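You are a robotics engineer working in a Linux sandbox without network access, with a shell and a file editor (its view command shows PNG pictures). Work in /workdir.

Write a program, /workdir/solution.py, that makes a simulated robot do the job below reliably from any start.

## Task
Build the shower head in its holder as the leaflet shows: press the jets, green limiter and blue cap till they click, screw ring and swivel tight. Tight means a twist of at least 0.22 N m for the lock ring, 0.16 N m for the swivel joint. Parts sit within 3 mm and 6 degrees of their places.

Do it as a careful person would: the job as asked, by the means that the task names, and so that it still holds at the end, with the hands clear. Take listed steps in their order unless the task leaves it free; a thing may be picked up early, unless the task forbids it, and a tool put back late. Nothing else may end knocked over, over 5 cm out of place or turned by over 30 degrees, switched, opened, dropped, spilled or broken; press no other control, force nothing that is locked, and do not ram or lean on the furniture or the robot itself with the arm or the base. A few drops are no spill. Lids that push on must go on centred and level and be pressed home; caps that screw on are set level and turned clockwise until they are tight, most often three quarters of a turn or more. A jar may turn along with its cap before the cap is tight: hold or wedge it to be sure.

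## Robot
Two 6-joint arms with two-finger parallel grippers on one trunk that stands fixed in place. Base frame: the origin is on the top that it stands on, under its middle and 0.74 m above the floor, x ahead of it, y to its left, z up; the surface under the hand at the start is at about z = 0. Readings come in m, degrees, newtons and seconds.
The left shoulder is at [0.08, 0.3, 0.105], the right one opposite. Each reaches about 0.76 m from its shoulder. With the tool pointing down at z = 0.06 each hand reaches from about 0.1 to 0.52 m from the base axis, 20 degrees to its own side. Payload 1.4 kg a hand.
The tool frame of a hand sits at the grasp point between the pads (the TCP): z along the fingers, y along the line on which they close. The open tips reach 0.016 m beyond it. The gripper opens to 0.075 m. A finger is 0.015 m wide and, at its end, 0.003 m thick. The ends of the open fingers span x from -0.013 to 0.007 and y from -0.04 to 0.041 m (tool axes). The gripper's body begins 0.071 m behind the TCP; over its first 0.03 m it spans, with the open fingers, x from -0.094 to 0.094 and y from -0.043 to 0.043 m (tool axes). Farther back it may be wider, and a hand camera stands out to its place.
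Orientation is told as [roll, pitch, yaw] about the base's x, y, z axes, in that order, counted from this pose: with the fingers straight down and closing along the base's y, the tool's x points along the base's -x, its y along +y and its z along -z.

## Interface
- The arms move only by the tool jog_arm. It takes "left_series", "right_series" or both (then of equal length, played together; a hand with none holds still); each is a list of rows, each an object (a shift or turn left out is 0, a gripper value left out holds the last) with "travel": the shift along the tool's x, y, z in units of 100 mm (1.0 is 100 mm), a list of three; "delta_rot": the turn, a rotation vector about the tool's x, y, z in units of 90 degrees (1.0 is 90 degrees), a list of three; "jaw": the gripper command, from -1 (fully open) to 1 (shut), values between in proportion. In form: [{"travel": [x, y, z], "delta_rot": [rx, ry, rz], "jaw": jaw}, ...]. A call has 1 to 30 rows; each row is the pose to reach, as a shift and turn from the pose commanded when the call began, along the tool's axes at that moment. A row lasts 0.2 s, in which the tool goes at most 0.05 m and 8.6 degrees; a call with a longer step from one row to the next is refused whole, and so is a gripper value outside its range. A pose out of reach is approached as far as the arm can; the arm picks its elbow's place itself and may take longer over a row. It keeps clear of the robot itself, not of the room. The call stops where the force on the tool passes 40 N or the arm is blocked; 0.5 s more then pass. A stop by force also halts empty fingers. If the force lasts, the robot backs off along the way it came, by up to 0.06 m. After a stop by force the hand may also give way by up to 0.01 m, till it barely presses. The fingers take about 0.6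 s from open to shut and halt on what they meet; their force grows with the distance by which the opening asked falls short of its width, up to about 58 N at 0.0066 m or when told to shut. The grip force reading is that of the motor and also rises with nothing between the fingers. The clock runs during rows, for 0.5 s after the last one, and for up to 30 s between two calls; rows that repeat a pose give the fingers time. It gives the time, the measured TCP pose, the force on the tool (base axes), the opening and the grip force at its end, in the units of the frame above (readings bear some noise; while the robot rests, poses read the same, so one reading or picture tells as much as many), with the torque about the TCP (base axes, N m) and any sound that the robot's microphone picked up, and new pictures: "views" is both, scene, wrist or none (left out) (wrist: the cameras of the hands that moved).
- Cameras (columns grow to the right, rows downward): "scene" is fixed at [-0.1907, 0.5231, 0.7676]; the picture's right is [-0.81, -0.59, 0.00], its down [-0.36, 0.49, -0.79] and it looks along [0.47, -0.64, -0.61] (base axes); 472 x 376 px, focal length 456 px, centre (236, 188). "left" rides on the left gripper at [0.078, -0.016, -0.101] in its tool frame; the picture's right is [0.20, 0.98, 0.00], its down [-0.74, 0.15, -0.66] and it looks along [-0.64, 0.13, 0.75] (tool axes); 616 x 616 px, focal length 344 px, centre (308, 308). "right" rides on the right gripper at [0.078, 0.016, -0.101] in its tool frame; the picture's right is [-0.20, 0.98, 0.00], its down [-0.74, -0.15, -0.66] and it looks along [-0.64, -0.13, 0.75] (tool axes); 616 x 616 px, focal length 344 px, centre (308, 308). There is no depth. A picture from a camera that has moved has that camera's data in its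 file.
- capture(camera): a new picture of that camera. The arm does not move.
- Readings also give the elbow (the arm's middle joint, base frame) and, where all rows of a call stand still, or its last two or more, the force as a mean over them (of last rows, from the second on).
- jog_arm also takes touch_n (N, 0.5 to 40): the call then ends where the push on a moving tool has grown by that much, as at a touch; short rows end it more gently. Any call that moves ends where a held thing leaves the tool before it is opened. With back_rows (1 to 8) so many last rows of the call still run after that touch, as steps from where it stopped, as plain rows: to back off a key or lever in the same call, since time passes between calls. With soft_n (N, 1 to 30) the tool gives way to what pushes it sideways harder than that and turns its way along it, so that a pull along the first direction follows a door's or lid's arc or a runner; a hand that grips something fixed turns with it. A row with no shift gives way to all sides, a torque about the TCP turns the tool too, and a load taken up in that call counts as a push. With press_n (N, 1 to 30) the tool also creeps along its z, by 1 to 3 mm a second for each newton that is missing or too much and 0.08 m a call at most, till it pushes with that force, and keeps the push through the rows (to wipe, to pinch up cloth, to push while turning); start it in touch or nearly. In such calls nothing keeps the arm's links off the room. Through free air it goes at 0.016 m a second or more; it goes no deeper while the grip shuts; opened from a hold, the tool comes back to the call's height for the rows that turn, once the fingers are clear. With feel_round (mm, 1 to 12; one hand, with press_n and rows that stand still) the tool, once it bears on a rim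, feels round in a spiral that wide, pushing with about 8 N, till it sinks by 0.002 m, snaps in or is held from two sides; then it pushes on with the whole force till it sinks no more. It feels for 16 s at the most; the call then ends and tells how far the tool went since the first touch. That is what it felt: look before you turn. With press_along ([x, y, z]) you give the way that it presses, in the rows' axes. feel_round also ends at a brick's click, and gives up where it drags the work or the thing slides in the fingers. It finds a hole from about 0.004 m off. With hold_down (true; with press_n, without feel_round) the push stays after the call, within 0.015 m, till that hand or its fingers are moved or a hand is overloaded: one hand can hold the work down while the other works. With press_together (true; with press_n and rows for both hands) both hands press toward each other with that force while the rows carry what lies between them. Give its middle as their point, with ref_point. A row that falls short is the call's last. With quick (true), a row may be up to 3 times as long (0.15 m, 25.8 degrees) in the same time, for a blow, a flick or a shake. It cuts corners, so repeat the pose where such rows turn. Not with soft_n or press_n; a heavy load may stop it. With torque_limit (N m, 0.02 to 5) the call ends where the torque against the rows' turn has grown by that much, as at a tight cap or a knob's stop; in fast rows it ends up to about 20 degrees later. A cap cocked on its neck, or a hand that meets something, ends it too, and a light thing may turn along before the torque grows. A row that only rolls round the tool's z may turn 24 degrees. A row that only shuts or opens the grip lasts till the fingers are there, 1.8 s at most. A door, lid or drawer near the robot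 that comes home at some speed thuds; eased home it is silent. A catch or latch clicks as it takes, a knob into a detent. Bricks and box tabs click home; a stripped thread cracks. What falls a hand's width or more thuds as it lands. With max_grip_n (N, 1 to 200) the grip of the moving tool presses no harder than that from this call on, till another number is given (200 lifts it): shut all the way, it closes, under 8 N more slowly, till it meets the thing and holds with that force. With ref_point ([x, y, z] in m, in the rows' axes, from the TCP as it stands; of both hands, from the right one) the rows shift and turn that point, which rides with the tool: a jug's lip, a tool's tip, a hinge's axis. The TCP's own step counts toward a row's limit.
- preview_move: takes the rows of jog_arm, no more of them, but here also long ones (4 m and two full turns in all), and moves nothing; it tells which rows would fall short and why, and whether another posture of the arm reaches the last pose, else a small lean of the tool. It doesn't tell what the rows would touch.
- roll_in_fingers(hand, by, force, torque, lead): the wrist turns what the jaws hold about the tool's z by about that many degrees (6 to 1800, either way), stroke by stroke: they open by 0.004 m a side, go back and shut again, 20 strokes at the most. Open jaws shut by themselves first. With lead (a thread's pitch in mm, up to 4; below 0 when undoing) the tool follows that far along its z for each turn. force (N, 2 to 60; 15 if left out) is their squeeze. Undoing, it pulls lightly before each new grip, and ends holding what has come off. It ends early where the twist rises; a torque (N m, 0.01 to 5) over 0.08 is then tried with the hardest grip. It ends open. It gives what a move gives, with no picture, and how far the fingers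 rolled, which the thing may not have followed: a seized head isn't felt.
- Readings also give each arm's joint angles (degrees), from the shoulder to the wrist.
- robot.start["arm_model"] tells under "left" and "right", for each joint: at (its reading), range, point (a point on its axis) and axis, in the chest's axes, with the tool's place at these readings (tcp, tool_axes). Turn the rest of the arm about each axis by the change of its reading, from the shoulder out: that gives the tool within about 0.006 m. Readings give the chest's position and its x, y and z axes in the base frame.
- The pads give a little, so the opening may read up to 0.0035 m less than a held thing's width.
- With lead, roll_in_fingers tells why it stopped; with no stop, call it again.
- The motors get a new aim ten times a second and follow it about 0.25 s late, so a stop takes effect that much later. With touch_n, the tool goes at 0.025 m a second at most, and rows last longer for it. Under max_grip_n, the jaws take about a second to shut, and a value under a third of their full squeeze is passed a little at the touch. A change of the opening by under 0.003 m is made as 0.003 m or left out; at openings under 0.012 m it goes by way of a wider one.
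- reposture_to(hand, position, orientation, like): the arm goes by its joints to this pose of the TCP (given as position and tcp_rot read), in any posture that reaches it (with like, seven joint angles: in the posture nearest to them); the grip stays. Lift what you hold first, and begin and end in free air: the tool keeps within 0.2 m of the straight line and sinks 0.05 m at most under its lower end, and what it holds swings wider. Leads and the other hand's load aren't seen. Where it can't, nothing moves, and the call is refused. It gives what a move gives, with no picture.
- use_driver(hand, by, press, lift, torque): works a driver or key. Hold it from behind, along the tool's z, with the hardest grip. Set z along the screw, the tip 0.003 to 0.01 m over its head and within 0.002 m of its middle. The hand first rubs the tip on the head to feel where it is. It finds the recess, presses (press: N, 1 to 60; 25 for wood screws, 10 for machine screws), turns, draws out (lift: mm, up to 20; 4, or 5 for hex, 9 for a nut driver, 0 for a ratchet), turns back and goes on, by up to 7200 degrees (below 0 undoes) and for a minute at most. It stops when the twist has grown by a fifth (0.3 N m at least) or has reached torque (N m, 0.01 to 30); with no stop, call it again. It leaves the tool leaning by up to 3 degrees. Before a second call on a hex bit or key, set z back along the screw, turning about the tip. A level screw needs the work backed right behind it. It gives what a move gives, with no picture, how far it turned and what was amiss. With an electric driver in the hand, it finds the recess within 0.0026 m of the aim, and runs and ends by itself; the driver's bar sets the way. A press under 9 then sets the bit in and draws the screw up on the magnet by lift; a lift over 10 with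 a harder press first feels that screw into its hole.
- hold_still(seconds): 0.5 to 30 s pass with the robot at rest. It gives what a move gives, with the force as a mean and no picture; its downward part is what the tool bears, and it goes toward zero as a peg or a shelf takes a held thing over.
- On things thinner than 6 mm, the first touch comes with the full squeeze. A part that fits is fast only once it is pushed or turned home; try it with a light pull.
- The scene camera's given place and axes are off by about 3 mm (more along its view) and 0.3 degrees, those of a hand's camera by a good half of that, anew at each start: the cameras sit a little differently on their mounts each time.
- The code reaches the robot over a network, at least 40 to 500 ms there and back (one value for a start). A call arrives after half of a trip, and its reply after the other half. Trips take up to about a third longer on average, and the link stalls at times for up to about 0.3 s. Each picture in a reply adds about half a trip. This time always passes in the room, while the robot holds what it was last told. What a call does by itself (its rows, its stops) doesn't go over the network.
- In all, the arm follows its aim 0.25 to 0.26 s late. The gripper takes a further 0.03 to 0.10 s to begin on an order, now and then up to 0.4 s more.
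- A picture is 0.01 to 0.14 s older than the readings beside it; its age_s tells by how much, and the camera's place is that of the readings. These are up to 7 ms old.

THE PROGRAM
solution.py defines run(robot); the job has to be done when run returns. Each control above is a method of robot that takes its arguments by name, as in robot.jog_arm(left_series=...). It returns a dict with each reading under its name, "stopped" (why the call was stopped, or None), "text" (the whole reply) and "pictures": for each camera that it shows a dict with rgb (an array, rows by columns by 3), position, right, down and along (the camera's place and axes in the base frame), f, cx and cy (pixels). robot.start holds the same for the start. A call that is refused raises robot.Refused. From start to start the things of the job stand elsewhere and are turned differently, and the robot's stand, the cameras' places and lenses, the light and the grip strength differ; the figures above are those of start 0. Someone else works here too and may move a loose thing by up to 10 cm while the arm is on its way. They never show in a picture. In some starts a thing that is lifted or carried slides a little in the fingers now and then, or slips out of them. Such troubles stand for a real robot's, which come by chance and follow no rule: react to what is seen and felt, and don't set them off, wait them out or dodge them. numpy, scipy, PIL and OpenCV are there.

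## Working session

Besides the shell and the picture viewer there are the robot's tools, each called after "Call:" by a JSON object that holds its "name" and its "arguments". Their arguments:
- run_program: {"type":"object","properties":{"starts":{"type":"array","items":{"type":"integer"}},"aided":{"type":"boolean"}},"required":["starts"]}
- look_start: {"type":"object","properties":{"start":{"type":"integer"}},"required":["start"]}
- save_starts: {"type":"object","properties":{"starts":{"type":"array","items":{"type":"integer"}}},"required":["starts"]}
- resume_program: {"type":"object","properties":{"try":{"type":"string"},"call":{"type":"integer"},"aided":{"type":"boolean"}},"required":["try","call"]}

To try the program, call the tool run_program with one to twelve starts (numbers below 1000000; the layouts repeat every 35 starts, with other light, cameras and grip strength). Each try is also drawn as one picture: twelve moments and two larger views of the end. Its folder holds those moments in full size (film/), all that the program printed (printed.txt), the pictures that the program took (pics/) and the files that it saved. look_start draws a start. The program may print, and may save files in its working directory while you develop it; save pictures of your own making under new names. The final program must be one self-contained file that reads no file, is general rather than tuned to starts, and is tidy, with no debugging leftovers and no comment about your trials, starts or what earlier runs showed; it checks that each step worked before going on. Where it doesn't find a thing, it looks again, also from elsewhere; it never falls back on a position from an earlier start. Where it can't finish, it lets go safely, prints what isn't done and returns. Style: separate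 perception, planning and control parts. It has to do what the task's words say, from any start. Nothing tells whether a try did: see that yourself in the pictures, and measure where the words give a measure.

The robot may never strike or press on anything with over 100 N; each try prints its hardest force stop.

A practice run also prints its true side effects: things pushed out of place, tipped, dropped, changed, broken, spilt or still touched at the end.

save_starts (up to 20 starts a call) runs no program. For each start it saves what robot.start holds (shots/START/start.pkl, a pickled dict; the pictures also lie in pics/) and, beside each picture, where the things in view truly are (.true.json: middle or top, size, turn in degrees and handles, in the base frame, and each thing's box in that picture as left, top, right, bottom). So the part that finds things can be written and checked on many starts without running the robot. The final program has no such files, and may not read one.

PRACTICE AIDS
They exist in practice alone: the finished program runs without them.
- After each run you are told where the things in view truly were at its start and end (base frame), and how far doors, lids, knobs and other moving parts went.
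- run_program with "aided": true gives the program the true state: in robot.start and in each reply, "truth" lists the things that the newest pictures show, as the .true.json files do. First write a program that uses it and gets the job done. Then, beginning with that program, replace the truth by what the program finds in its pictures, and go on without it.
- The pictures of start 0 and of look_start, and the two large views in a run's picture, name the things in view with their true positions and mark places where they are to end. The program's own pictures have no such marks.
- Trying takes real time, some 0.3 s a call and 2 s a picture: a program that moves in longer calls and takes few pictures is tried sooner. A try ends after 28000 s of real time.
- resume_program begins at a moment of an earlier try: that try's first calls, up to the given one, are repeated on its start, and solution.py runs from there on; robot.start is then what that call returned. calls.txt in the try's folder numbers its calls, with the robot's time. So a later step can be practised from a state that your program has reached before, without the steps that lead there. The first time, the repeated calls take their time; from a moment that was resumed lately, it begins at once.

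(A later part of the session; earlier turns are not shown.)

Call:
{"name": "run_program", "arguments": {"starts": [98,102,104,105,106,107,108,109,110,111,112,113], "aided": true}}

```text
start 98: the program ran to its end; ended at 1230 s after 436 calls; force stops 0; side effects: none; picture: runs/057_start98/film.png
truly, at the start (base frame, m): water spreader middle [0.498, 0.118, 0.007], turned 94.0 degrees; back shell middle [0.324, -0.341, 0.024], turned 83.0 degrees; grit filter middle [0.318, 0.098, 0.011], turned -14.0 degrees; jet insert middle [0.344, 0.043, 0.01], turned -10.0 degrees; jet insert middle [0.434, -0.091, 0.01], turned -140.0 degrees; jet insert middle [0.435, 0.017, 0.01], turned 68.0 degrees; jet insert middle [0.208, -0.034, 0.01], turned -73.0 degrees; lock ring middle [0.152, -0.188, 0.006], turned -22.0 degrees; flow limiter middle [0.427, -0.177, 0.008], turned 53.0 degrees; swivel joint middle [0.204, -0.284, 0.016], turned 19.0 degrees; dust cap middle [0.248, 0.162, 0.009], turned 142.0 degrees; shower face plate middle [0.31, -0.158, 0.053], turned -90.0 degrees; leaflet middle [0.592, -0.2, 0.133], turned -89.0 degrees
truly, at the end (base frame, m): back shell middle [0.31, -0.159, 0.044], turned 89.0 degrees; grit filter middle [0.31, -0.158, 0.137], turned -41.0 degrees; lock ring middle [0.31, -0.158, 0.074], turned 74.0 degrees; flow limiter middle [0.31, -0.158, 0.096], turned 70.0 degrees; swivel joint middle [0.31, -0.158, 0.111], turned -112.0 degrees

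start 102: the program ran to its end; ended at 1114 s after 430 calls; force stops 0; side effects: none; picture: runs/057_start102/film.png
truly, at the start (base frame, m): water spreader middle [0.135, -0.087, 0.007], turned 129.0 degrees; back shell middle [0.458, -0.472, 0.024], turned -107.0 degrees; grit filter middle [0.29, 0.078, 0.011], turned -5.0 degrees; jet insert middle [0.343, 0.18, 0.01], turned -59.0 degrees; jet insert middle [0.292, 0.121, 0.01], turned 84.0 degrees; jet insert middle [0.476, -0.008, 0.01], turned -9.0 degrees; jet insert middle [0.403, 0.162, 0.01], turned 72.0 degrees; lock ring middle [0.349, 0.092, 0.006], turned -56.0 degrees; flow limiter middle [0.221, -0.045, 0.008], turned -43.0 degrees; swivel joint middle [0.174, -0.308, 0.016], turned -52.0 degrees; dust cap middle [0.458, 0.164, 0.009], turned -79.0 degrees; shower face plate middle [0.36, -0.108, 0.053], turned -90.0 degrees; leaflet middle [0.613, -0.15, 0.133], turned -87.0 degrees
truly, at the end (base frame, m): back shell middle [0.36, -0.109, 0.044], turned -91.0 degrees; grit filter middle [0.36, -0.109, 0.137], turned -34.0 degrees; lock ring middle [0.36, -0.108, 0.074], turned -28.0 degrees; swivel joint middle [0.36, -0.108, 0.111], turned -91.0 degrees; dust cap middle [0.36, -0.108, 0.142], turned -178.0 degrees

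start 104: the program ran to its end; ended at 1741 s after 688 calls; force stops 0; side effects: none; picture: runs/057_start104/film.png
truly, at the start (base frame, m): water spreader middle [0.221, 0.089, 0.007], turned 45.0 degrees; back shell middle [0.685, 0.094, 0.024], turned -90.0 degrees; grit filter middle [0.259, -0.118, 0.011], turned -22.0 degrees; jet insert middle [0.391, 0.135, 0.01], turned 47.0 degrees; jet insert middle [0.384, -0.107, 0.01], turned 4.0 degrees; jet insert middle [0.335, 0.123, 0.01], turned 100.0 degrees; jet insert middle [0.397, 0.003, 0.01], turned 11.0 degrees; lock ring middle [0.735, -0.034, 0.006], turned -127.0 degrees; flow limiter middle [0.62, 0.185, 0.008], turned -13.0 degrees; swivel joint middle [0.513, -0.127, 0.016], turned -165.0 degrees; dust cap middle [0.156, -0.078, 0.009], turned 20.0 degrees; shower face plate middle [0.508, 0.06, 0.053], turned 0.0 degrees; leaflet middle [0.591, 0.316, 0.133], turned 0.0 degrees
truly, at the end (base frame, m): back shell middle [0.508, 0.06, 0.044], turned -91.0 degrees; lock ring middle [0.508, 0.06, 0.074], turned -56.0 degrees; swivel joint middle [0.508, 0.06, 0.111], turned 11.0 degrees; dust cap middle [0.508, 0.06, 0.142], turned 51.0 degrees

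start 105: the program ran to its end; ended at 1010 s after 416 calls; force stops 0; side effects: none; picture: runs/057_start105/film.png
truly, at the start (base frame, m): water spreader middle [0.205, 0.003, 0.007], turned -6.0 degrees; back shell middle [0.333, -0.458, 0.024], turned -99.0 degrees; grit filter middle [0.276, -0.101, 0.011], turned -126.0 degrees; jet insert middle [0.138, -0.223, 0.01], turned -20.0 degrees; jet insert middle [0.398, 0.168, 0.01], turned -61.0 degrees; jet insert middle [0.158, -0.088, 0.01], turned 179.0 degrees; jet insert middle [0.18, -0.166, 0.01], turned 125.0 degrees; lock ring middle [0.462, -0.468, 0.006], turned -149.0 degrees; flow limiter middle [0.236, -0.438, 0.008], turned 113.0 degrees; swivel joint middle [0.17, -0.501, 0.016], turned -4.0 degrees; dust cap middle [0.377, -0.01, 0.009], turned 96.0 degrees; shower face plate middle [0.31, -0.258, 0.053], turned -90.0 degrees; leaflet middle [0.578, -0.191, 0.133], turned -94.0 degrees
truly, at the end (base frame, m): water spreader middle [0.309, -0.258, 0.041], turned -57.0 degrees; back shell middle [0.31, -0.258, 0.044], turned -91.0 degrees; grit filter middle [0.309, -0.258, 0.137], turned -163.0 degrees; jet insert middle [0.343, -0.293, 0.023], turned 166.0 degrees; jet insert middle [0.277, -0.224, 0.023], turned -165.0 degrees; lock ring middle [0.31, -0.258, 0.074], turned -82.0 degrees; swivel joint middle [0.31, -0.258, 0.111], turned -119.0 degrees; dust cap middle [0.31, -0.258, 0.142], turned 59.0 degrees

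start 106: the program ran to its end; ended at 975 s after 426 calls; force stops 0; side effects: none; picture: runs/057_start106/film.png
truly, at the start (base frame, m): water spreader middle [0.408, 0.056, 0.007], turned -57.0 degrees; back shell middle [0.445, -0.277, 0.024], turned 91.0 degrees; grit filter middle [0.386, 0.318, 0.011], turned 23.0 degrees; jet insert middle [0.565, 0.233, 0.01], turned 103.0 degrees; jet insert middle [0.476, -0.106, 0.01], turned -128.0 degrees; jet insert middle [0.224, -0.163, 0.01], turned 57.0 degrees; jet insert middle [0.278, 0.178, 0.01], turned 101.0 degrees; lock ring middle [0.327, -0.332, 0.006], turned -41.0 degrees; flow limiter middle [0.493, -0.386, 0.008], turned 14.0 degrees; swivel joint middle [0.235, -0.236, 0.016], turned -48.0 degrees; dust cap middle [0.31, 0.079, 0.009], turned 54.0 degrees; shower face plate middle [0.36, -0.108, 0.053], turned -90.0 degrees; leaflet middle [0.637, -0.086, 0.133], turned -86.0 degrees
truly, at the end (base frame, m): back shell middle [0.36, -0.109, 0.044], turned 89.0 degrees; grit filter middle [0.36, -0.108, 0.137], turned -25.0 degrees; lock ring middle [0.36, -0.108, 0.074], turned 54.0 degrees; swivel joint middle [0.36, -0.108, 0.111], turned -100.0 degrees; dust cap middle [0.36, -0.108, 0.142], turned 23.0 degrees

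start 107: the program ran to its end; ended at 1169 s after 477 calls; force stops 0; side effects: none; picture: runs/057_start107/film.png
truly, at the start (base frame, m): water spreader middle [0.357, -0.038, 0.007], turned -156.0 degrees; back shell middle [0.265, -0.424, 0.024], turned -91.0 degrees; grit filter middle [0.177, -0.175, 0.011], turned -91.0 degrees; jet insert middle [0.41, 0.159, 0.01], turned -34.0 degrees; jet insert middle [0.249, 0.055, 0.01], turned 94.0 degrees; jet insert middle [0.143, -0.239, 0.01], turned 173.0 degrees; jet insert middle [0.317, 0.063, 0.01], turned -159.0 degrees; lock ring middle [0.22, -0.316, 0.006], turned -164.0 degrees; flow limiter middle [0.398, -0.549, 0.008], turned -100.0 degrees; swivel joint middle [0.144, -0.477, 0.016], turned -178.0 degrees; dust cap middle [0.234, -0.02, 0.009], turned 103.0 degrees; shower face plate middle [0.31, -0.208, 0.053], turned -90.0 degrees; leaflet middle [0.599, -0.227, 0.133], turned -91.0 degrees
truly, at the end (base frame, m): water spreader middle [0.31, -0.209, 0.041], turned -176.0 degrees; back shell middle [0.31, -0.208, 0.044], turned -1.0 degrees; grit filter middle [0.309, -0.208, 0.137], turned -98.0 degrees; jet insert middle [0.343, -0.243, 0.023], turned 176.0 degrees; jet insert middle [0.275, -0.242, 0.023], turned -61.0 degrees; lock ring middle [0.31, -0.208, 0.074], turned -138.0 degrees; dust cap middle [0.31, -0.208, 0.142], turned 60.0 degrees

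start 108: the program ran to its end; ended at 1180 s after 452 calls; force stops 0; side effects: none; picture: runs/057_start108/film.png
truly, at the start (base frame, m): water spreader middle [0.411, 0.146, 0.007], turned -79.0 degrees; back shell middle [0.41, -0.331, 0.024], turned -108.0 degrees; grit filter middle [0.478, -0.132, 0.011], turned -86.0 degrees; jet insert middle [0.355, 0.258, 0.01], turned -164.0 degrees; jet insert middle [0.213, 0.064, 0.01], turned -4.0 degrees; jet insert middle [0.22, 0.169, 0.01], turned -46.0 degrees; jet insert middle [0.268, 0.045, 0.01], turned -104.0 degrees; lock ring middle [0.154, -0.348, 0.006], turned 66.0 degrees; flow limiter middle [0.24, -0.136, 0.008], turned 118.0 degrees; swivel joint middle [0.379, -0.467, 0.016], turned 53.0 degrees; dust cap middle [0.35, 0.049, 0.009], turned -33.0 degrees; shower face plate middle [0.36, -0.108, 0.053], turned -90.0 degrees; leaflet middle [0.64, -0.061, 0.133], turned -85.0 degrees
truly, at the end (base frame, m): water spreader middle [0.36, -0.109, 0.041], turned -146.0 degrees; back shell middle [0.36, -0.109, 0.044], turned -91.0 degrees; jet insert middle [0.325, -0.142, 0.023], turned -79.0 degrees; lock ring middle [0.36, -0.108, 0.074], turned -85.0 degrees; flow limiter middle [0.36, -0.108, 0.096], turned 101.0 degrees; swivel joint middle [0.36, -0.108, 0.111], turned -95.0 degrees; dust cap middle [0.36, -0.108, 0.142], turned -51.0 degrees

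start 109: the program ran to its end; ended at 1107 s after 489 calls; force stops 0; side effects: none; picture: runs/057_start109/film.png
truly, at the start (base frame, m): water spreader middle [0.411, 0.074, 0.007], turned 126.0 degrees; back shell middle [0.457, -0.364, 0.024], turned -93.0 degrees; grit filter middle [0.468, 0.199, 0.011], turned -50.0 degrees; jet insert middle [0.224, -0.067, 0.01], turned 88.0 degrees; jet insert middle [0.396, 0.252, 0.01], turned -147.0 degrees; jet insert middle [0.295, 0.015, 0.01], turned -66.0 degrees; jet insert middle [0.236, 0.247, 0.01], turned -9.0 degrees; lock ring middle [0.18, -0.347, 0.006], turned 173.0 degrees; flow limiter middle [0.223, -0.14, 0.008], turned 116.0 degrees; swivel joint middle [0.345, -0.261, 0.016], turned -119.0 degrees; dust cap middle [0.373, 0.185, 0.009], turned -99.0 degrees; shower face plate middle [0.36, -0.108, 0.053], turned -90.0 degrees; leaflet middle [0.637, -0.131, 0.133], turned -91.0 degrees
truly, at the end (base frame, m): back shell middle [0.359, -0.109, 0.044], turned -91.0 degrees; lock ring middle [0.36, -0.108, 0.074], turned -37.0 degrees; swivel joint middle [0.36, -0.108, 0.111], turned -31.0 degrees; dust cap middle [0.36, -0.108, 0.142], turned -162.0 degrees

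start 110: the program ran to its end; ended at 1192 s after 498 calls; force stops 0; side effects: none; picture: runs/057_start110/film.png
truly, at the start (base frame, m): water spreader middle [0.402, 0.125, 0.007], turned -66.0 degrees; back shell middle [0.366, -0.365, 0.024], turned -7.0 degrees; grit filter middle [0.355, 0.036, 0.011], turned -170.0 degrees; jet insert middle [0.426, 0.213, 0.01], turned -58.0 degrees; jet insert middle [0.243, -0.053, 0.01], turned 82.0 degrees; jet insert middle [0.23, -0.216, 0.01], turned -68.0 degrees; jet insert middle [0.498, 0.258, 0.01], turned 105.0 degrees; flow limiter middle [0.261, -0.314, 0.008], turned 156.0 degrees; swivel joint middle [0.203, -0.311, 0.016], turned 36.0 degrees; dust cap middle [0.199, -0.115, 0.009], turned -22.0 degrees; shower face plate middle [0.36, -0.108, 0.053], turned -90.0 degrees; leaflet middle [0.646, -0.124, 0.133], turned -87.0 degrees
truly, at the end (base frame, m): water spreader middle [0.36, -0.108, 0.041], turned -163.0 degrees; back shell middle [0.36, -0.108, 0.044], turned -1.0 degrees; jet insert middle [0.327, -0.074, 0.023], turned 133.0 degrees; jet insert middle [0.394, -0.075, 0.023], turned -50.0 degrees; lock ring middle [0.36, -0.108, 0.074], turned 160.0 degrees; swivel joint middle [0.36, -0.108, 0.111], turned 0.0 degrees; dust cap middle [0.36, -0.108, 0.142], turned -40.0 degrees

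start 111: the program ran to its end; ended at 1169 s after 466 calls; force stops 0; side effects: none; picture: runs/057_start111/film.png
truly, at the start (base frame, m): water spreader middle [0.319, 0.165, 0.007], turned 153.0 degrees; back shell middle [0.432, -0.339, 0.024], turned -97.0 degrees; grit filter middle [0.401, 0.081, 0.011], turned -84.0 degrees; jet insert middle [0.21, 0.133, 0.01], turned -22.0 degrees; jet insert middle [0.513, 0.093, 0.01], turned -75.0 degrees; jet insert middle [0.244, -0.089, 0.01], turned -153.0 degrees; jet insert middle [0.427, 0.252, 0.01], turned 0.0 degrees; lock ring middle [0.166, -0.074, 0.006], turned 104.0 degrees; flow limiter middle [0.266, -0.214, 0.008], turned 55.0 degrees; swivel joint middle [0.176, -0.216, 0.016], turned -104.0 degrees; dust cap middle [0.243, 0.268, 0.009], turned -65.0 degrees; shower face plate middle [0.36, -0.108, 0.053], turned -90.0 degrees; leaflet middle [0.633, -0.192, 0.133], turned -86.0 degrees
truly, at the end (base frame, m): back shell middle [0.359, -0.109, 0.044], turned -91.0 degrees; grit filter middle [0.359, -0.108, 0.137], turned -101.0 degrees; lock ring middle [0.36, -0.108, 0.074], turned 122.0 degrees; swivel joint middle [0.36, -0.108, 0.111], turned -136.0 degrees; dust cap middle [0.36, -0.108, 0.142], turned -163.0 degrees

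start 112: the program ran to its end; ended at 1021 s after 460 calls; force stops 0; side effects: none; picture: runs/057_start112/film.png
truly, at the start (base frame, m): water spreader middle [0.397, 0.203, 0.007], turned -4.0 degrees; back shell middle [0.514, -0.26, 0.024], turned 8.0 degrees; grit filter middle [0.486, 0.322, 0.011], turned -23.0 degrees; jet insert middle [0.442, 0.122, 0.01], turned 147.0 degrees; jet insert middle [0.077, 0.121, 0.01], turned -126.0 degrees; jet insert middle [0.227, -0.052, 0.01], turned -26.0 degrees; jet insert middle [0.136, -0.001, 0.01], turned 34.0 degrees; lock ring middle [0.246, 0.014, 0.006], turned -176.0 degrees; flow limiter middle [0.221, -0.368, 0.008], turned -71.0 degrees; swivel joint middle [0.251, -0.167, 0.016], turned -61.0 degrees; dust cap middle [0.227, 0.342, 0.009], turned 96.0 degrees; shower face plate middle [0.36, -0.008, 0.053], turned -90.0 degrees; leaflet middle [0.632, 0.069, 0.133], turned -85.0 degrees
truly, at the end (base frame, m): back shell middle [0.36, -0.009, 0.044], turned 89.0 degrees; lock ring middle [0.36, -0.008, 0.074], turned -116.0 degrees; swivel joint middle [0.36, -0.008, 0.111], turned -92.0 degrees; dust cap middle [0.36, -0.008, 0.142], turned -2.0 degrees

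start 113: the program ran to its end; ended at 1015 s after 411 calls; force stops 0; side effects: none; picture: runs/057_start113/film.png
truly, at the start (base frame, m): water spreader middle [0.328, 0.21, 0.007], turned 39.0 degrees; back shell middle [0.148, 0.117, 0.024], turned -140.0 degrees; grit filter middle [0.379, -0.078, 0.011], turned 126.0 degrees; jet insert middle [0.487, 0.323, 0.01], turned 51.0 degrees; jet insert middle [0.435, 0.18, 0.01], turned 107.0 degrees; jet insert middle [0.355, 0.353, 0.01], turned -73.0 degrees; jet insert middle [0.496, 0.252, 0.01], turned 4.0 degrees; lock ring middle [0.449, -0.02, 0.006], turned -59.0 degrees; flow limiter middle [0.102, -0.113, 0.008], turned -21.0 degrees; swivel joint middle [0.231, -0.208, 0.016], turned 148.0 degrees; dust cap middle [0.569, 0.153, 0.009], turned 77.0 degrees; leaflet middle [0.513, -0.172, 0.133], turned -131.0 degrees; shower face plate middle [0.319, 0.022, 0.053], turned -135.0 degrees
truly, at the end (base frame, m): back shell middle [0.319, 0.022, 0.044], turned -136.0 degrees; lock ring middle [0.319, 0.022, 0.074], turned -9.0 degrees; swivel joint middle [0.319, 0.022, 0.111], turned -13.0 degrees; dust cap middle [0.319, 0.022, 0.142], turned 44.0 degrees
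```

```bash
cd /workdir; python3 dev/check.py 057
```

```text
057_start98 OK F18#93  | | swivel slipped 
057_start102 OK F17#267  | |  
057_start104 OK F20#130  | |  
057_start105 OK F19#79  | |  
057_start106 OK F18#75  | |  
057_start107 OK F18#76  | | jet isn't where it was seen; swivel slipped; swivel has been moved 
057_start108 OK F19#65  | |  
057_start109 OK F19#117  | | cap doesn't go in 
057_start110 OK F19#60  | #324-326 joint moved 36 | shell slipped; swivel slipped 
057_start111 OK F17#106  | |  
057_start112 OK F19#37  | |  
057_start113 OK F19#77  | | swivel has been moved 
```

```bash
cd /workdir; grep -B6 -A12 "cap doesn't" runs/057_start109/log.txt | cut -c1-330; echo; grep -B4 -A14 "swivel slipped" runs/057_start110/log.txt | cut -c1-200; echo;  grep -B8 -A4 "isn't where" runs/057_start107/log.txt | cut -c1-200
```

```text
#437   load (3.7 0.3 23.2) ax(-19.4 0.0) d(-0.1 0.3 -0.0) 0.1deg q0.99/38 0.99 w 0.0344
#438   load (3.8 0.3 23.2) ax(-19.5 -0.0) d(0.1 0.1 -0.1) 0.1deg q0.97/38 0.97 w 0.0344
#438 sight_mark holder q0.81/95 guide q0.78/152 mark (0.6 -2.4 0.5) plate (0.0 -0.0) -0.1
#439   load (3.8 0.3 23.2) ax(-19.5 -0.1) d(-0.0 0.0 0.0) 0.1deg q0.97/38 0.97 w 0.0344
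#439 line_up yaw -1 stroke 0 ease 21.9
#459 enter (-0.6 0.5 -1.3) (1.1 1.8 0.7) (-0.6 0.3 -1.5) (1.2 -0.7 -1.2) (1.1 1.4 0.7) (-0.7 0.0 -1.4) (-0.4 0.4 2.3) (-0.4 -0.8 2.2) (0.9 0.2 1.8) (1.7 0.4 1.6) (1.8 1.4 -1.3) (0.1 1.8 -2.2) (-1.2 0.5 -1.3) (-1.7 1.3 -1.6) (-2.0 -0.0 2.4) (-1.4 0.5 2.3) (-0.1 -1.9 2.2) (0.6 -2.9 2.3) (1.7 -2.0 2.2)
Trying again: the cap doesn't go in.
#462   load (3.8 0.3 23.1) ax(-19.5 -0.1) d(0.0 -0.0 -0.1) 0.1deg q0.99/38 0.99 w 0.0344
#466 put_down (-170 80 0) now cap(-175 77 9)67/0 T(-177 84 9)/0
#466 plan cap (-175 77 9) T(-177 84 9)/0 tilt0 0 by right tilt 20 w 36 ease 44.0 direct
#475 close_on (5.1 -0.0 23.1) ax(-19.3 0.0) q0.91/81 w 0.0344
#476   load (5.1 0.2 23.0) ax(-19.5 -0.1) d(-0.0 0.2 -0.2) 0.2deg q0.99/42 0.99 w 0.0344
#477   load (5.2 0.3 22.9) ax(-19.6 -0.2) d(0.1 0.0 -0.1) 0.1deg q0.95/43 0.98 w 0.0344
#477 sight_mark holder q0.97/77 guide q0.78/153 mark (-0.3 -0.7 0.2) plate (0.0 -0.0) -0.1
#478   load (5.3 0.3 22.8) ax(-19.6 -0.3) d(0.0 0.0 -0.1) 0.1deg q0.95/43 0.97 w 0.0344
#478 line_up yaw -1 stroke 0 ease 21.9
#480 enter (0.3 0.5 -4.0)
#483 push True F [0.0, 0.7, 13.4] (-0.2 0.1 -1.7)
#487 sight_mark holder q0.97/88 guide q0.82/75 mark (-0.4 -0.2 0.4) plate (0.0 -0.0) -0.1

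#316 plan swivel (-20 -280 28) T(-17 -279 27)/0 tilt0 0 by right tilt 20 w 30 ease 53.3 direct
#322 close_on (16.5 0.0 54.7) ax(-19.5 -0.0) q0.51/199 w 0.0289
#323   load (16.2 0.0 54.7) ax(-19.5 0.2) d(-0.3 0.0 0.0) 0.3deg q0.56/150 0.56 w 0.0289
      #324 !! stopped in row 6 (right hand): the held thing left the tool; the commanded pose is now the measured one
Trying again: the swivel slipped out of the fingers.
#326 sight_mark holder q0.92/54 guide q0.00/0 mark (0.0 0.1 0.0) plate (0.0 0.1) -0.0
#327 sight_mark holder q0.87/48 guide q0.00/0 mark (0.0 0.1 0.0) plate (0.0 0.1) -0.0
#328 sight_mark holder q0.96/60 guide q0.00/0 mark (0.1 0.1 0.2) plate (0.0 0.1) -0.0
#328 in_place swivel False fast False h 5.0 q0.92/84 shown 1.00 
#329 search True swi(-104 -215 16)25
#329 plan swivel (-104 -215 16) T(-101 -212 16)/93 tilt0 92 by right tilt -54 w 30 ease 23.7 relay to 0
#330 hover_over REPLAN
#330 plan swivel (-96 -221 15) T(-101 -212 16)/93 tilt0 92 by right tilt -54 w 30 ease 23.7 relay to 0
#335 close_on (-38.6 -0.0 40.9) ax(46.1 0.0) q0.40/166 w 0.0287
#336   load (-39.2 0.0 41.2) ax(45.2 0.4) d(-0.6 0.0 0.3) 1.6deg q0.43/105 0.47 w 0.0287
#337   load (-38.8 -0.1 41.6) ax(45.1 -0.3) d(0.4 -0.2 0.4) 0.6deg q0.49/105 0.49 w 0.0287
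#345 put_down (-20 -280 0) now swi(-20 -283 27)34/0 T(-19 -281 27)/0 [3s]
#345 plan swivel (-20 -283 27) T(-19 -281 27)/0 tilt0 0 by right tilt 20 w 30 ease 53.4 direct
#354 close_on (15.2 0.0 54.7) ax(-19.5 -0.0) q0.50/196 w 0.0285

#80 sight_mark holder q0.77/205 guide q0.78/141 mark (-0.4 1.3 0.0) plate (-0.0 0.2) -0.0
#80 in_place jet True fast True h 0.1 q0.84/40 shown 1.00 T(-32 -40 23)/0
#80 plan jet (102 367 10)  tilt0 0 by left tilt 8 w 22 ease 25.6 relay to 0 [5s]
#87 close_on (2.4 0.0 30.0) ax(-7.7 -0.0) q0.91/86 w 0.0203
#88   load (1.7 -0.2 29.4) ax(-7.7 -0.1) d(-0.7 -0.2 -0.6) 0.1deg q0.96/52 0.98 w 0.0203
#89   load (1.7 -0.2 29.3) ax(-7.5 -0.1) d(0.0 -0.0 -0.1) 0.1deg q0.96/52 0.96 w 0.0203
#93 put_down (-170 170 0) now jet(-169 173 10)44/0 T(-177 160 10)/0
#93 plan jet (-169 173 10) T(-177 160 10)/0 tilt0 0 by right tilt 0 w 22 ease 51.8 direct [4s]
Trying again: the jet isn't where it was seen.
#98 search True jet(-214 127 10)27
#98 plan jet (-214 127 10) T(-221 110 10)/0 tilt0 0 by right tilt 0 w 22 ease 52.2 direct [4s]
#104 close_on (-1.0 0.0 29.0) ax(-0.0 -0.0) q0.85/74 w 0.0203
#105   load (-1.0 0.2 28.8) ax(-0.0 0.1) d(-0.1 0.2 -0.2) 0.1deg q0.96/43 0.96 w 0.0203
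```

```bash
cd /workdir; echo '{"range":[90,260],"jet":1,"limiter":1,"filter":1,"cap":1,"lock ring":1,"swivel":1}' > dev/inject.json
```

```text
(no output)
```

Call:
{"name": "run_program", "arguments": {"starts": [114,115,116,117,118,119,120,121], "aided": true}}

```text
start 114: the program ran to its end; ended at 6031 s after 1215 calls; force stops 0; side effects: none; picture: runs/058_start114/film.png
truly, at the start (base frame, m): water spreader middle [0.181, 0.064, 0.007], turned -19.0 degrees; back shell middle [0.324, -0.237, 0.024], turned -90.0 degrees; grit filter middle [0.421, -0.04, 0.011], turned 95.0 degrees; jet insert middle [0.186, -0.095, 0.01], turned 75.0 degrees; jet insert middle [0.453, 0.188, 0.01], turned 153.0 degrees; jet insert middle [0.381, 0.287, 0.01], turned -89.0 degrees; jet insert middle [0.42, -0.167, 0.01], turned -15.0 degrees; lock ring middle [0.388, 0.143, 0.006], turned -130.0 degrees; flow limiter middle [0.222, -0.2, 0.008], turned 119.0 degrees; swivel joint middle [0.366, -0.385, 0.016], turned 111.0 degrees; dust cap middle [0.285, 0.129, 0.009], turned 116.0 degrees; leaflet middle [0.574, -0.127, 0.133], turned -92.0 degrees; shower face plate middle [0.31, -0.058, 0.053], turned -90.0 degrees
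truly, at the end (base frame, m): water spreader middle [0.181, 0.064, 0.007], turned -19.0 degrees; back shell middle [0.324, -0.237, 0.024], turned -90.0 degrees; grit filter middle [0.421, -0.04, 0.011], turned 95.0 degrees; jet insert middle [0.344, -0.025, 0.023], turned 45.0 degrees; jet insert middle [0.276, -0.025, 0.023], turned 116.0 degrees; jet insert middle [0.194, 0.208, 0.013], turned -37.0 degrees; jet insert middle [0.276, -0.093, 0.023], turned 21.0 degrees; lock ring middle [0.388, 0.143, 0.006], turned -129.0 degrees; flow limiter middle [0.222, -0.2, 0.008], turned 119.0 degrees; swivel joint middle [0.366, -0.385, 0.016], turned 111.0 degrees; dust cap middle [0.285, 0.129, 0.009], turned 116.0 degrees

start 115: the program ran to its end; ended at 2521 s after 991 calls; force stops 0; side effects: none; picture: runs/058_start115/film.png
truly, at the start (base frame, m): water spreader middle [0.465, 0.154, 0.007], turned -179.0 degrees; back shell middle [0.398, -0.368, 0.024], turned -6.0 degrees; grit filter middle [0.526, -0.012, 0.011], turned 138.0 degrees; jet insert middle [0.398, 0.002, 0.01], turned -121.0 degrees; jet insert middle [0.21, -0.106, 0.01], turned 97.0 degrees; jet insert middle [0.491, -0.146, 0.01], turned 71.0 degrees; jet insert middle [0.206, -0.19, 0.01], turned 86.0 degrees; flow limiter middle [0.16, -0.463, 0.008], turned -154.0 degrees; swivel joint middle [0.37, -0.499, 0.016], turned 140.0 degrees; dust cap middle [0.231, 0.075, 0.009], turned 110.0 degrees; shower face plate middle [0.36, -0.208, 0.053], turned -90.0 degrees; leaflet middle [0.644, -0.271, 0.133], turned -90.0 degrees
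truly, at the end (base frame, m): back shell middle [0.36, -0.208, 0.044], turned -1.0 degrees; lock ring middle [0.36, -0.208, 0.074], turned 0.0 degrees; swivel joint middle [0.36, -0.208, 0.111], turned 30.0 degrees; dust cap middle [0.36, -0.208, 0.142], turned 66.0 degrees

start 116: the program ran to its end; ended at 3382 s after 1443 calls; force stops 0; side effects: none; picture: runs/058_start116/film.png
truly, at the start (base frame, m): water spreader middle [0.355, 0.159, 0.007], turned 37.0 degrees; back shell middle [0.787, 0.077, 0.024], turned 178.0 degrees; grit filter middle [0.391, -0.205, 0.011], turned 167.0 degrees; jet insert middle [0.416, -0.096, 0.01], turned -144.0 degrees; jet insert middle [0.262, -0.192, 0.01], turned 178.0 degrees; jet insert middle [0.691, 0.003, 0.01], turned 170.0 degrees; jet insert middle [0.468, -0.115, 0.01], turned 158.0 degrees; lock ring middle [0.733, -0.116, 0.006], turned 129.0 degrees; flow limiter middle [0.438, 0.012, 0.008], turned 116.0 degrees; swivel joint middle [0.531, 0.134, 0.016], turned 136.0 degrees; dust cap middle [0.359, -0.028, 0.009], turned -134.0 degrees; leaflet middle [0.645, 0.287, 0.133], turned -3.0 degrees; shower face plate middle [0.558, 0.01, 0.053], turned 0.0 degrees
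truly, at the end (base frame, m): back shell middle [0.559, 0.01, 0.044], turned 179.0 degrees; lock ring middle [0.558, 0.01, 0.074], turned 137.0 degrees; swivel joint middle [0.558, 0.01, 0.111], turned -169.0 degrees; dust cap middle [0.558, 0.01, 0.142], turned -159.0 degrees

start 117: the program ran to its end; ended at 3446 s after 1101 calls; force stops 0; side effects: sh cap on the floor; picture: runs/058_start117/film.png
truly, at the start (base frame, m): water spreader middle [0.34, 0.061, 0.007], turned -85.0 degrees; back shell middle [0.436, -0.424, 0.024], turned -92.0 degrees; grit filter middle [0.297, -0.032, 0.011], turned 97.0 degrees; jet insert middle [0.159, -0.078, 0.01], turned 38.0 degrees; jet insert middle [0.254, -0.111, 0.01], turned 62.0 degrees; jet insert middle [0.491, -0.234, 0.01], turned 117.0 degrees; jet insert middle [0.304, 0.174, 0.01], turned 69.0 degrees; flow limiter middle [0.483, -0.165, 0.008], turned -18.0 degrees; swivel joint middle [0.193, -0.199, 0.016], turned 51.0 degrees; dust cap middle [0.478, -0.059, 0.009], turned 56.0 degrees; shower face plate middle [0.36, -0.208, 0.053], turned -90.0 degrees; leaflet middle [0.644, -0.104, 0.133], turned -92.0 degrees
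truly, at the end (base frame, m):

start 118: the program ran to its end; ended at 6206 s after 934 calls; force stops 1, the hardest at 46 N; side effects: none; picture: runs/058_start118/film.png
truly, at the start (base frame, m): water spreader middle [0.479, 0.082, 0.007], turned 137.0 degrees; back shell middle [0.367, -0.385, 0.024], turned 101.0 degrees; grit filter middle [0.43, -0.189, 0.011], turned -114.0 degrees; jet insert middle [0.308, 0.078, 0.01], turned -138.0 degrees; jet insert middle [0.128, -0.123, 0.01], turned -173.0 degrees; jet insert middle [0.372, -0.076, 0.01], turned -57.0 degrees; jet insert middle [0.163, -0.183, 0.01], turned 99.0 degrees; lock ring middle [0.21, -0.355, 0.006], turned -170.0 degrees; flow limiter middle [0.211, -0.53, 0.008], turned 19.0 degrees; swivel joint middle [0.16, -0.256, 0.016], turned -59.0 degrees; dust cap middle [0.225, 0.168, 0.009], turned 93.0 degrees; shower face plate middle [0.31, -0.208, 0.053], turned -90.0 degrees; leaflet middle [0.578, -0.211, 0.133], turned -87.0 degrees
truly, at the end (base frame, m): back shell middle [0.31, -0.208, 0.044], turned 179.0 degrees; lock ring middle [0.31, -0.208, 0.074], turned -2.0 degrees; flow limiter middle [0.31, -0.208, 0.096], turned 11.0 degrees; dust cap middle [0.225, 0.168, 0.009], turned 93.0 degrees

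start 119: the program ran to its end; ended at 2435 s after 839 calls; force stops 0; side effects: none; picture: runs/058_start119/film.png
truly, at the start (base frame, m): water spreader middle [0.263, 0.267, 0.007], turned 51.0 degrees; back shell middle [0.54, -0.142, 0.024], turned 143.0 degrees; grit filter middle [0.314, 0.136, 0.011], turned 82.0 degrees; jet insert middle [0.196, 0.119, 0.01], turned -179.0 degrees; jet insert middle [0.164, 0.183, 0.01], turned 12.0 degrees; jet insert middle [0.192, -0.065, 0.01], turned -174.0 degrees; jet insert middle [0.119, -0.127, 0.01], turned 168.0 degrees; lock ring middle [0.318, -0.212, 0.006], turned -160.0 degrees; flow limiter middle [0.384, -0.222, 0.008], turned 26.0 degrees; swivel joint middle [0.636, -0.317, 0.016], turned -160.0 degrees; dust cap middle [0.036, 0.12, 0.009], turned -18.0 degrees; shower face plate middle [0.367, -0.07, 0.053], turned -45.0 degrees; leaflet middle [0.549, 0.113, 0.133], turned -45.0 degrees
truly, at the end (base frame, m): back shell middle [0.366, -0.07, 0.044], turned 134.0 degrees; lock ring middle [0.366, -0.069, 0.074], turned -100.0 degrees; swivel joint middle [0.366, -0.069, 0.111], turned -43.0 degrees; dust cap middle [0.366, -0.069, 0.142], turned 148.0 degrees

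start 120: the program ran to its end; ended at 3382 s after 974 calls; force stops 0; side effects: none; picture: runs/058_start120/film.png
truly, at the start (base frame, m): water spreader middle [0.467, 0.104, 0.007], turned 142.0 degrees; back shell middle [0.34, -0.569, 0.024], turned 122.0 degrees; grit filter middle [0.233, -0.099, 0.011], turned -167.0 degrees; jet insert middle [0.468, -0.119, 0.01], turned 148.0 degrees; jet insert middle [0.276, 0.103, 0.01], turned -8.0 degrees; jet insert middle [0.339, 0.115, 0.01], turned 111.0 degrees; jet insert middle [0.249, -0.291, 0.01], turned 28.0 degrees; lock ring middle [0.493, -0.292, 0.006], turned -66.0 degrees; flow limiter middle [0.503, -0.201, 0.008], turned -34.0 degrees; swivel joint middle [0.187, -0.42, 0.016], turned -94.0 degrees; dust cap middle [0.163, 0.082, 0.009], turned -111.0 degrees; shower face plate middle [0.36, -0.208, 0.053], turned -90.0 degrees; leaflet middle [0.651, -0.271, 0.133], turned -91.0 degrees
truly, at the end (base frame, m): water spreader middle [0.36, -0.209, 0.041], turned 96.0 degrees; back shell middle [0.36, -0.209, 0.044], turned 179.0 degrees; grit filter middle [0.36, -0.208, 0.137], turned -149.0 degrees; jet insert middle [0.325, -0.242, 0.023], turned -56.0 degrees; jet insert middle [0.326, -0.174, 0.023], turned 51.0 degrees; jet insert middle [0.393, -0.243, 0.023], turned 6.0 degrees; lock ring middle [0.36, -0.208, 0.074], turned -2.0 degrees; flow limiter middle [0.36, -0.208, 0.096], turned -157.0 degrees; swivel joint middle [0.36, -0.208, 0.111], turned 176.0 degrees; dust cap middle [0.36, -0.208, 0.142], turned -52.0 degrees

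start 121: the program ran to its end; ended at 2357 s after 951 calls; force stops 0; side effects: none; picture: runs/058_start121/film.png
truly, at the start (base frame, m): water spreader middle [0.464, 0.314, 0.007], turned -115.0 degrees; back shell middle [0.318, -0.2, 0.024], turned 92.0 degrees; grit filter middle [0.423, 0.143, 0.011], turned 18.0 degrees; jet insert middle [0.411, 0.185, 0.01], turned -163.0 degrees; jet insert middle [0.314, 0.137, 0.01], turned 78.0 degrees; jet insert middle [0.356, 0.296, 0.01], turned 78.0 degrees; jet insert middle [0.195, -0.041, 0.01], turned 50.0 degrees; lock ring middle [0.175, 0.101, 0.006], turned -156.0 degrees; flow limiter middle [0.22, -0.202, 0.008], turned 33.0 degrees; swivel joint middle [0.47, -0.13, 0.016], turned 89.0 degrees; dust cap middle [0.247, 0.249, 0.009], turned -109.0 degrees; shower face plate middle [0.36, -0.008, 0.053], turned -90.0 degrees; leaflet middle [0.627, 0.015, 0.133], turned -89.0 degrees
truly, at the end (base frame, m): back shell middle [0.36, -0.008, 0.044], turned 89.0 degrees; lock ring middle [0.36, -0.008, 0.074], turned -58.0 degrees; swivel joint middle [0.36, -0.008, 0.111], turned -121.0 degrees; dust cap middle [0.36, -0.008, 0.142], turned 68.0 degrees
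```

```bash
cd /workdir; python3 dev/check.py 058; for d in runs/058*; do echo $d $(grep -c DROP $d/log.txt) $(grep "Giving" $d/log.txt); done
```

```text
058_start114 FAIL F18#233 last seen off: water spreader@7 back shell@24 lock ring@6 flow limiter@8 swivel joint@16 grit filter@11 dust cap@9 | | jet slipped×3; jet has been moved; jet couldn't be brought to hand×20 
058_start115 OK F20#214  | | jet slipped×4; jet couldn't be brought to hand; lock ring slipped; lock ring doesn't get tight; limiter slipped; swivel slipped; filter slipped; filter isn't where it was seen×2; no filter lies where it can be taken; no filter was found; cap slipped 
058_start116 OK F19#964 last seen off: water spreader@44 jet@0.025 jet@0.028 jet@0.028 jet@0.025 | #334 PLATE [0. 0. 3.] 3 #993 LEAFLET [0. 8. 0.] | jet slipped×4; jet doesn't go in×2; jet couldn't be brought to hand; shell sticks on its way down; lock ring slipped; limiter slipped; swivel slipped; filter slipped; cap slipped 
058_start117 FAIL F19#277 last seen off: dust cap@54 | #69-73 limiter moved 21 | jet slipped×4; lock ring slipped; limiter slipped; swivel slipped; filter slipped; cap slipped; no cap was found×13; no cap lies where it can be taken×2; cap isn't where it was seen×4 
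058_start118 FAIL F19#246 last seen off: swivel joint@16 grit filter@11 dust cap@9 | | jet slipped×4; lock ring slipped×2; limiter slipped; no limiter lies where it can be taken×2; no limiter was found; swivel slipped; swivel couldn't be brought to hand×19 
058_start119 OK F20#210  | | jet slipped×4; lock ring slipped; limiter slipped; swivel slipped; filter slipped; cap slipped; cap doesn't go in 
058_start120 OK F18#425  | | jet slipped×4; jet couldn't be brought to hand×5; lock ring slipped×2; limiter slipped; swivel slipped; filter slipped; cap slipped; cap doesn't go in 
058_start121 OK F18#60  | | jet slipped×4; jet has been moved; no jet lies where it can be taken; lock ring slipped; limiter slipped; swivel wasn't gripped as planned; swivel slipped; filter slipped; cap slipped; cap doesn't go in 
runs/058_start114 3 Giving up: the jet couldn't be brought to hand. Not done: jet, spreader, shell, lock ring, limiter, swivel, filter, cap.
runs/058_start115 9
runs/058_start116 9
runs/058_start117 9 Giving up: no cap was found. Not done: cap.
runs/058_start118 7 Giving up: the swivel couldn't be brought to hand. Not done: swivel, filter, cap.
runs/058_start119 9
runs/058_start120 9
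runs/058_start121 9
```

```bash
cd /workdir; rm dev/inject.json; L=runs/058_start114/log.txt; n=$(grep -n DROP $L | tail -1 | cut -d: -f1); sed -n "$n,+45p" $L | grep -v "sight_mark\|   load" | cut -c1-170
```

```text
#153 DROP jet from (75 172 90) -> (41 28 23)/0 (-27 28 23)/0 (129 55 10)/180 (137 -9 10)/180
Trying again: the jet slipped out of the fingers.
#158 in_place jet False fast False h 1.0 q0.94/70 shown 1.00 
#159 search True jet(130 -3 10)21 jet(122 61 10)15 [6s]
#159 plan jet (130 -3 10) T(137 -9 10)/180 tilt0 180 by left tilt -156 w 27 ease 21.4 relay to 120 [4s]
#169 close_on (-2.4 -0.0 7.5) ax(23.3 0.0) q0.73/85 w 0.0254
#175 put_down (71 328 19) now jet(74 323 13)36/104 T(84 316 13)/104
#175 plan jet (122 62 10) T(129 55 10)/180 tilt0 180 by left tilt -150 w 27 ease 24.3 relay to 104 [6s]
#181 close_on (-4.6 0.0 7.8) ax(28.2 -0.0) q0.90/90 w 0.0254
#187 put_down (38 449 15) now jet(48 413 11)36/180 T(57 408 10)/180
#187 plan jet (76 319 13) T(84 316 13)/104 tilt0 104 by left tilt 72 w 22 ease 20.7 relay to 16
#193 close_on (19.6 0.0 19.1) ax(-54.5 -0.0) q0.87/85 w 0.0203
#199 put_down (67 320 2) now jet(69 319 11)61/0 T(76 311 10)/0
#199 plan jet (69 319 11) T(76 311 10)/0 tilt0 0 by left tilt 0 w 22 ease 46.0 direct
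#205 close_on (0.1 -0.0 28.6) ax(-0.2 0.0) q0.95/70 w 0.0203
#208 line_up yaw -114 stroke 0 ease 20.6
#214 enter (0.5 0.1 -1.5) (0.3 -0.2 -1.7) (0.7 1.0 -1.4) (0.6 0.0 -1.2) (0.3 0.4 -5.5)
#218 push True F [-0.6, -0.2, 16.1] (-2.9 0.9 -2.7)
#222 in_place jet True fast True h 0.2 q0.84/42 shown 1.00 T(-26 -41 23)/0
#222 plan jet (49 417 10) T(57 408 10)/180 tilt0 180 by left tilt -150 w 27 ease 26.9 relay to 104 [7s]
#230 close_on (-3.5 -0.0 7.2) ax(28.3 0.0) q0.91/92 w 0.0254
#236 put_down (-105 268 15) now jet(-118 267 12)34/104 T(-107 260 13)/103
#236 plan jet (-118 267 12) T(-107 260 13)/103 tilt0 104 by right tilt -66 w 22 ease 23.4 relay to 16
#239 hover_over REPLAN
#239 plan jet (-117 266 13) T(-107 260 13)/103 tilt0 58 by left tilt 54 w 22 ease 25.4 relay to 0
#242 hover_over REPLAN
#242 plan jet (-116 267 12) T(-107 260 13)/103 tilt0 104 by right tilt -66 w 22 ease 23.4 relay to 16
#245 hover_over REPLAN
#245 plan jet (-117 266 13) T(-107 260 13)/103 tilt0 58 by left tilt 54 w 22 ease 25.4 relay to 0
#248 hover_over REPLAN
```

```bash
cd /workdir; L=runs/058_start118/log.txt; n=$(grep -n DROP $L | tail -1 | cut -d: -f1); sed -n "$n,+30p" $L | grep -v "sight_mark\|   load" | cut -c1-170; grep '!!' $L | grep -v "left the tool" | cut -c1-250 | head
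```

```text
#591 DROP swivel from (33 -149 84) -> (168 -207 16)/92
Trying again: the swivel slipped out of the fingers.
#596 in_place swivel False fast False h 5.0 q0.99/77 shown 1.00 
#597 search True swi(177 -214 15)2
#597 plan swivel (177 -214 15) T(168 -207 16)/92 tilt0 92 by right tilt -90 w 32 ease 11.2 relay to 92
#598 hover_over REPLAN
#598 plan swivel (172 -212 16) T(168 -207 16)/92 tilt0 92 by right tilt 30 w 54 ease 24.3 relay to 92
#606 close_on (0.5 -27.0 13.6) ax(-0.2 57.3) q0.61/175 w 0.0536
#612 put_down (35 -217 17) now swi(38 -189 15)44/92 T(35 -185 16)/92
#612 plan swivel (38 -189 15) T(35 -185 16)/92 tilt0 92 by right tilt -54 w 30 ease 20.7 relay to 0
#613 hover_over REPLAN [8s]
#613 plan swivel (37 -197 20)P T(35 -185 16)/92 tilt0 75 by right tilt 54 w 30 ease 22.8 relay to 0
#614 hover_over REPLAN [11s]
#614 plan swivel (39 -190 16) T(35 -185 16)/92 tilt0 92 by right tilt -54 w 30 ease 20.7 relay to 0
#615 hover_over REPLAN [8s]
#615 plan swivel (38 -193 22)P T(35 -185 16)/92 tilt0 76 by right tilt 54 w 30 ease 22.8 relay to 0
#616 hover_over REPLAN [5s]
#616 plan swivel (38 -190 16) T(35 -185 16)/92 tilt0 92 by right tilt -54 w 30 ease 20.7 relay to 0
#617 hover_over REPLAN [9s]
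#617 plan swivel (38 -196 20)P T(35 -185 16)/92 tilt0 75 by right tilt 54 w 30 ease 22.8 relay to 0
#618 hover_over REPLAN [7s]
#618 plan swivel (39 -190 16) T(35 -185 16)/92 tilt0 92 by right tilt -54 w 30 ease 20.7 relay to 0
#619 hover_over REPLAN [8s]
#619 plan swivel (37 -197 21)P T(35 -185 16)/92 tilt0 77 by right tilt 54 w 30 ease 22.7 relay to 0
#620 hover_over REPLAN
#620 plan swivel (38 -190 16) T(35 -185 16)/92 tilt0 92 by right tilt -54 w 30 ease 20.7 relay to 0
      #432 !! heard: thud
      #522 !! stopped in row 11 (right hand): the force on the tool passed its limit at 46 N (the readings are from after the stop); the commanded pose is now the measured one
```

```bash
cd /workdir; L=runs/058_start116/log.txt; grep -v "sight_mark\|   load\|REPLAN" $L | awk '/^#2[4-9][0-9] |^#3[0-9][0-9] |^Trying/' | sed -n '3,48p' | cut -c1-210
```

```text
Trying again: the jet slipped out of the fingers.
Trying again: the jet couldn't be brought to hand.
#241 close_on (19.4 0.0 20.0) ax(-54.6 -0.0) q0.88/86 w 0.0204
#247 put_down (-142 262 2) now jet(-142 261 10)59/0 T(-144 264 10)/0
#247 plan jet (-142 261 10) T(-144 264 10)/0 tilt0 0 by right tilt 45 w 22 ease 28.7 direct
#252 close_on (14.5 -0.0 26.0) ax(-40.0 0.0) q0.89/88 w 0.0204
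#257 DROP jet from (-117 219 84) -> (-34 35 23)/0 (34 35 23)/0 (-8 -132 10)/0 (-36 271 10)/0
Trying again: the jet slipped out of the fingers.
#262 in_place jet False fast False h 1.0 q0.82/90 shown 1.00  [4s]
#263 search True jet(-7 -133 9)28 jet(-35 269 10)19 [3s]
#263 plan jet (-35 269 10) T(-36 271 10)/0 tilt0 0 by right tilt 0 w 22 ease 25.7 relay to 0 [6s]
#269 close_on (-0.3 -0.0 29.4) ax(-0.3 0.0) q0.88/73 w 0.0204
#275 put_down (-50 350 0) now jet(-51 350 10)42/0 T(-51 352 10)/0 [3s]
#275 plan jet (-51 350 10) T(-51 352 10)/0 tilt0 0 by right tilt 45 w 22 ease 28.6 direct
#280 close_on (14.8 0.0 25.7) ax(-40.2 -0.0) q0.89/87 w 0.0204
#283 line_up yaw 18 stroke 0 ease 16.8
#285 enter (0.6 1.3 -3.7)
#290 push True F [-4.4, -2.5, 16.3] (-0.7 2.3 -5.8)
#294 in_place jet True fast True h 0.3 q0.76/54 shown 1.00 T(-35 -34 23)/0
#294 haul jet (-7 -133 9) by left lean 45 ease 5 way (-65 -117 9)
#303 drag jet(-54 -114 10)49/0 T(-34 34 23)/0 T(-55 -113 10)/0 [8s]
#303 plan jet (-54 -114 10) T(-55 -113 10)/0 tilt0 0 by right tilt 48 w 22 ease 17.4 relay to 0
#309 close_on (14.8 0.0 23.9) ax(-42.5 -0.0) q0.84/61 w 0.0204
#315 put_down (40 320 0) now jet(42 319 10)52/0 T(40 322 10)/0
#315 plan jet (42 319 10) T(40 322 10)/0 tilt0 0 by left tilt 45 w 22 ease 24.5 direct
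#323 close_on (14.8 0.0 25.3) ax(-40.2 -0.0) q0.86/87 w 0.0204
#328 DROP jet from (-7 111 109) -> (-34 34 23)/0 (34 34 23)/0 (-38 171 13)/33 (-35 -34 23)/0
Trying again: the jet slipped out of the fingers.
#333 in_place jet False fast False h 1.0 q0.58/81 shown 1.00 
#334 search True jet(-38 170 13)9
#334 plan jet (-38 170 13) T(-38 171 13)/33 tilt0 58 by right tilt 54 w 22 ease 19.0 relay to 0
#336 haul jet (-37 170 13) by right lean 15 ease 19 way (-124 146 13) [8s]
#344 drag jet(-101 168 13)53/58 T(-36 35 28)/3 T(-101 170 13)/59 [3s]
#344 plan jet (-101 168 13) T(-101 170 13)/59 tilt0 58 by right tilt 54 w 22 ease 22.5 relay to 0 [3s]
#350 close_on (16.8 0.0 25.3) ax(-46.3 -0.0) q0.76/81 w 0.0204
#356 put_down (40 320 0) now jet(42 319 10)55/0 T(39 321 10)/0
#356 plan jet (42 319 10) T(39 321 10)/0 tilt0 0 by left tilt 45 w 22 ease 24.5 direct
#363 close_on (14.8 -0.0 25.1) ax(-40.3 0.0) q0.88/87 w 0.0204
#366 line_up yaw -20 stroke 0 ease 17.6
#386 enter (0.8 0.0 -2.7) (1.9 -1.1 -2.0) (-0.5 1.0 -1.5) (0.3 -0.4 -1.7) (-0.5 1.3 -1.8) (-0.6 1.4 -1.8) (-1.0 -2.2 -1.2) (-1.3 0.2 -1.8) (1.3 -0.5 -2.1) (2.6 -0.2 -2.4) (2.2 1.4 -2.3) (0.5 2.7 -2.2) (0.2 2.7 
Trying again: the jet doesn't go in.
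#393 put_down (40 320 0) now jet(42 319 10)44/0 T(44 319 10)/0
#393 plan jet (42 319 10) T(44 319 10)/0 tilt0 0 by left tilt 0 w 22 ease 26.1 relay to 0 [6s]
#399 close_on (0.2 -0.0 28.8) ax(-0.2 0.0) q0.87/74 w 0.0204
Trying again: the shell sticks on its way down.
Trying again: the lock ring slipped out of the fingers.
```

```bash
cd /workdir; L=runs/058_start117/log.txt; n=$(grep -n DROP $L | tail -1 | cut -d: -f1); sed -n "$n,+14p" $L | grep -v "sight_mark\|   load" | cut -c1-170; L=runs/058_start118/log.txt; grep -B7 -A7 "46 N" $L | cut -c1-170
```

```text
#722 DROP cap from (69 67 157) -> 
Trying again: the cap slipped out of the fingers.
#727 in_place cap False fast False h 1.0 q0.23/94 shown 1.00 
#737 search False  [11s]
Trying again: no cap was found.
Trying again: no cap was found.
Trying again: no cap was found.
Trying again: no cap was found.
Trying again: no cap lies where it can be taken.
#838 plan cap (-42 11 60)P  tilt0 47 by right tilt -12 w 36 ease 23.9 relay to 0
Trying again: the cap isn't where it was seen.
#850 search False  [11s]
#507   load (-4.8 0.1 6.1) ax(32.1 0.1) d(1.0 0.1 -2.0) 13.7deg q0.21/19 0.79 w 0.016
#508   load (-4.2 0.2 5.2) ax(29.3 0.1) d(0.7 0.1 -0.9) 3.3deg q0.84/21 0.98 w 0.016
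#512 put_down (36 -197 12) now lim(35 -197 8)27/65 T(33 -192 9)/66
#512 plan limiter (35 -197 8) T(33 -192 9)/66 tilt0 65 by right tilt 54 w 17 ease 23.6 relay to 0
#519 close_on (14.1 -0.0 23.3) ax(-46.5 0.0) q0.64/68 w 0.016
#520   load (14.3 -0.1 23.0) ax(-46.6 0.1) d(0.1 -0.1 -0.3) 0.2deg q0.76/54 0.80 w 0.016
#521   load (15.5 0.0 21.6) ax(-49.8 -0.1) d(1.2 0.1 -1.4) 6.1deg q0.75/54 0.86 w 0.016
      #522 !! stopped in row 11 (right hand): the force on the tool passed its limit at 46 N (the readings are from after the stop); the commanded pose is now the measure
#525 put_down (10 -220 0) now lim(48 -221 8)35/180 T(46 -218 8)/180
#525 plan limiter (48 -221 8) T(46 -218 8)/180 tilt0 180 by right tilt -132 w 17 ease 24.1 relay to 90
#531 close_on (-7.1 0.0 8.1) ax(42.3 -0.0) q0.84/52 w 0.016
#532   load (-7.5 -0.0 8.9) ax(45.7 -0.0) d(-0.4 -0.0 0.8) 5.3deg q0.81/16 0.92 w 0.016
#533   load (-7.4 0.0 8.9) ax(45.6 0.0) d(0.0 0.0 -0.0) 0.1deg q0.93/18 0.92 w 0.016
#537 put_down (6 -227 9) now lim(8 -219 9)25/90 T(5 -215 9)/90
#537 plan limiter (8 -219 9) T(5 -215 9)/90 tilt0 90 by right tilt 66 w 17 ease 21.0 relay to 16
```

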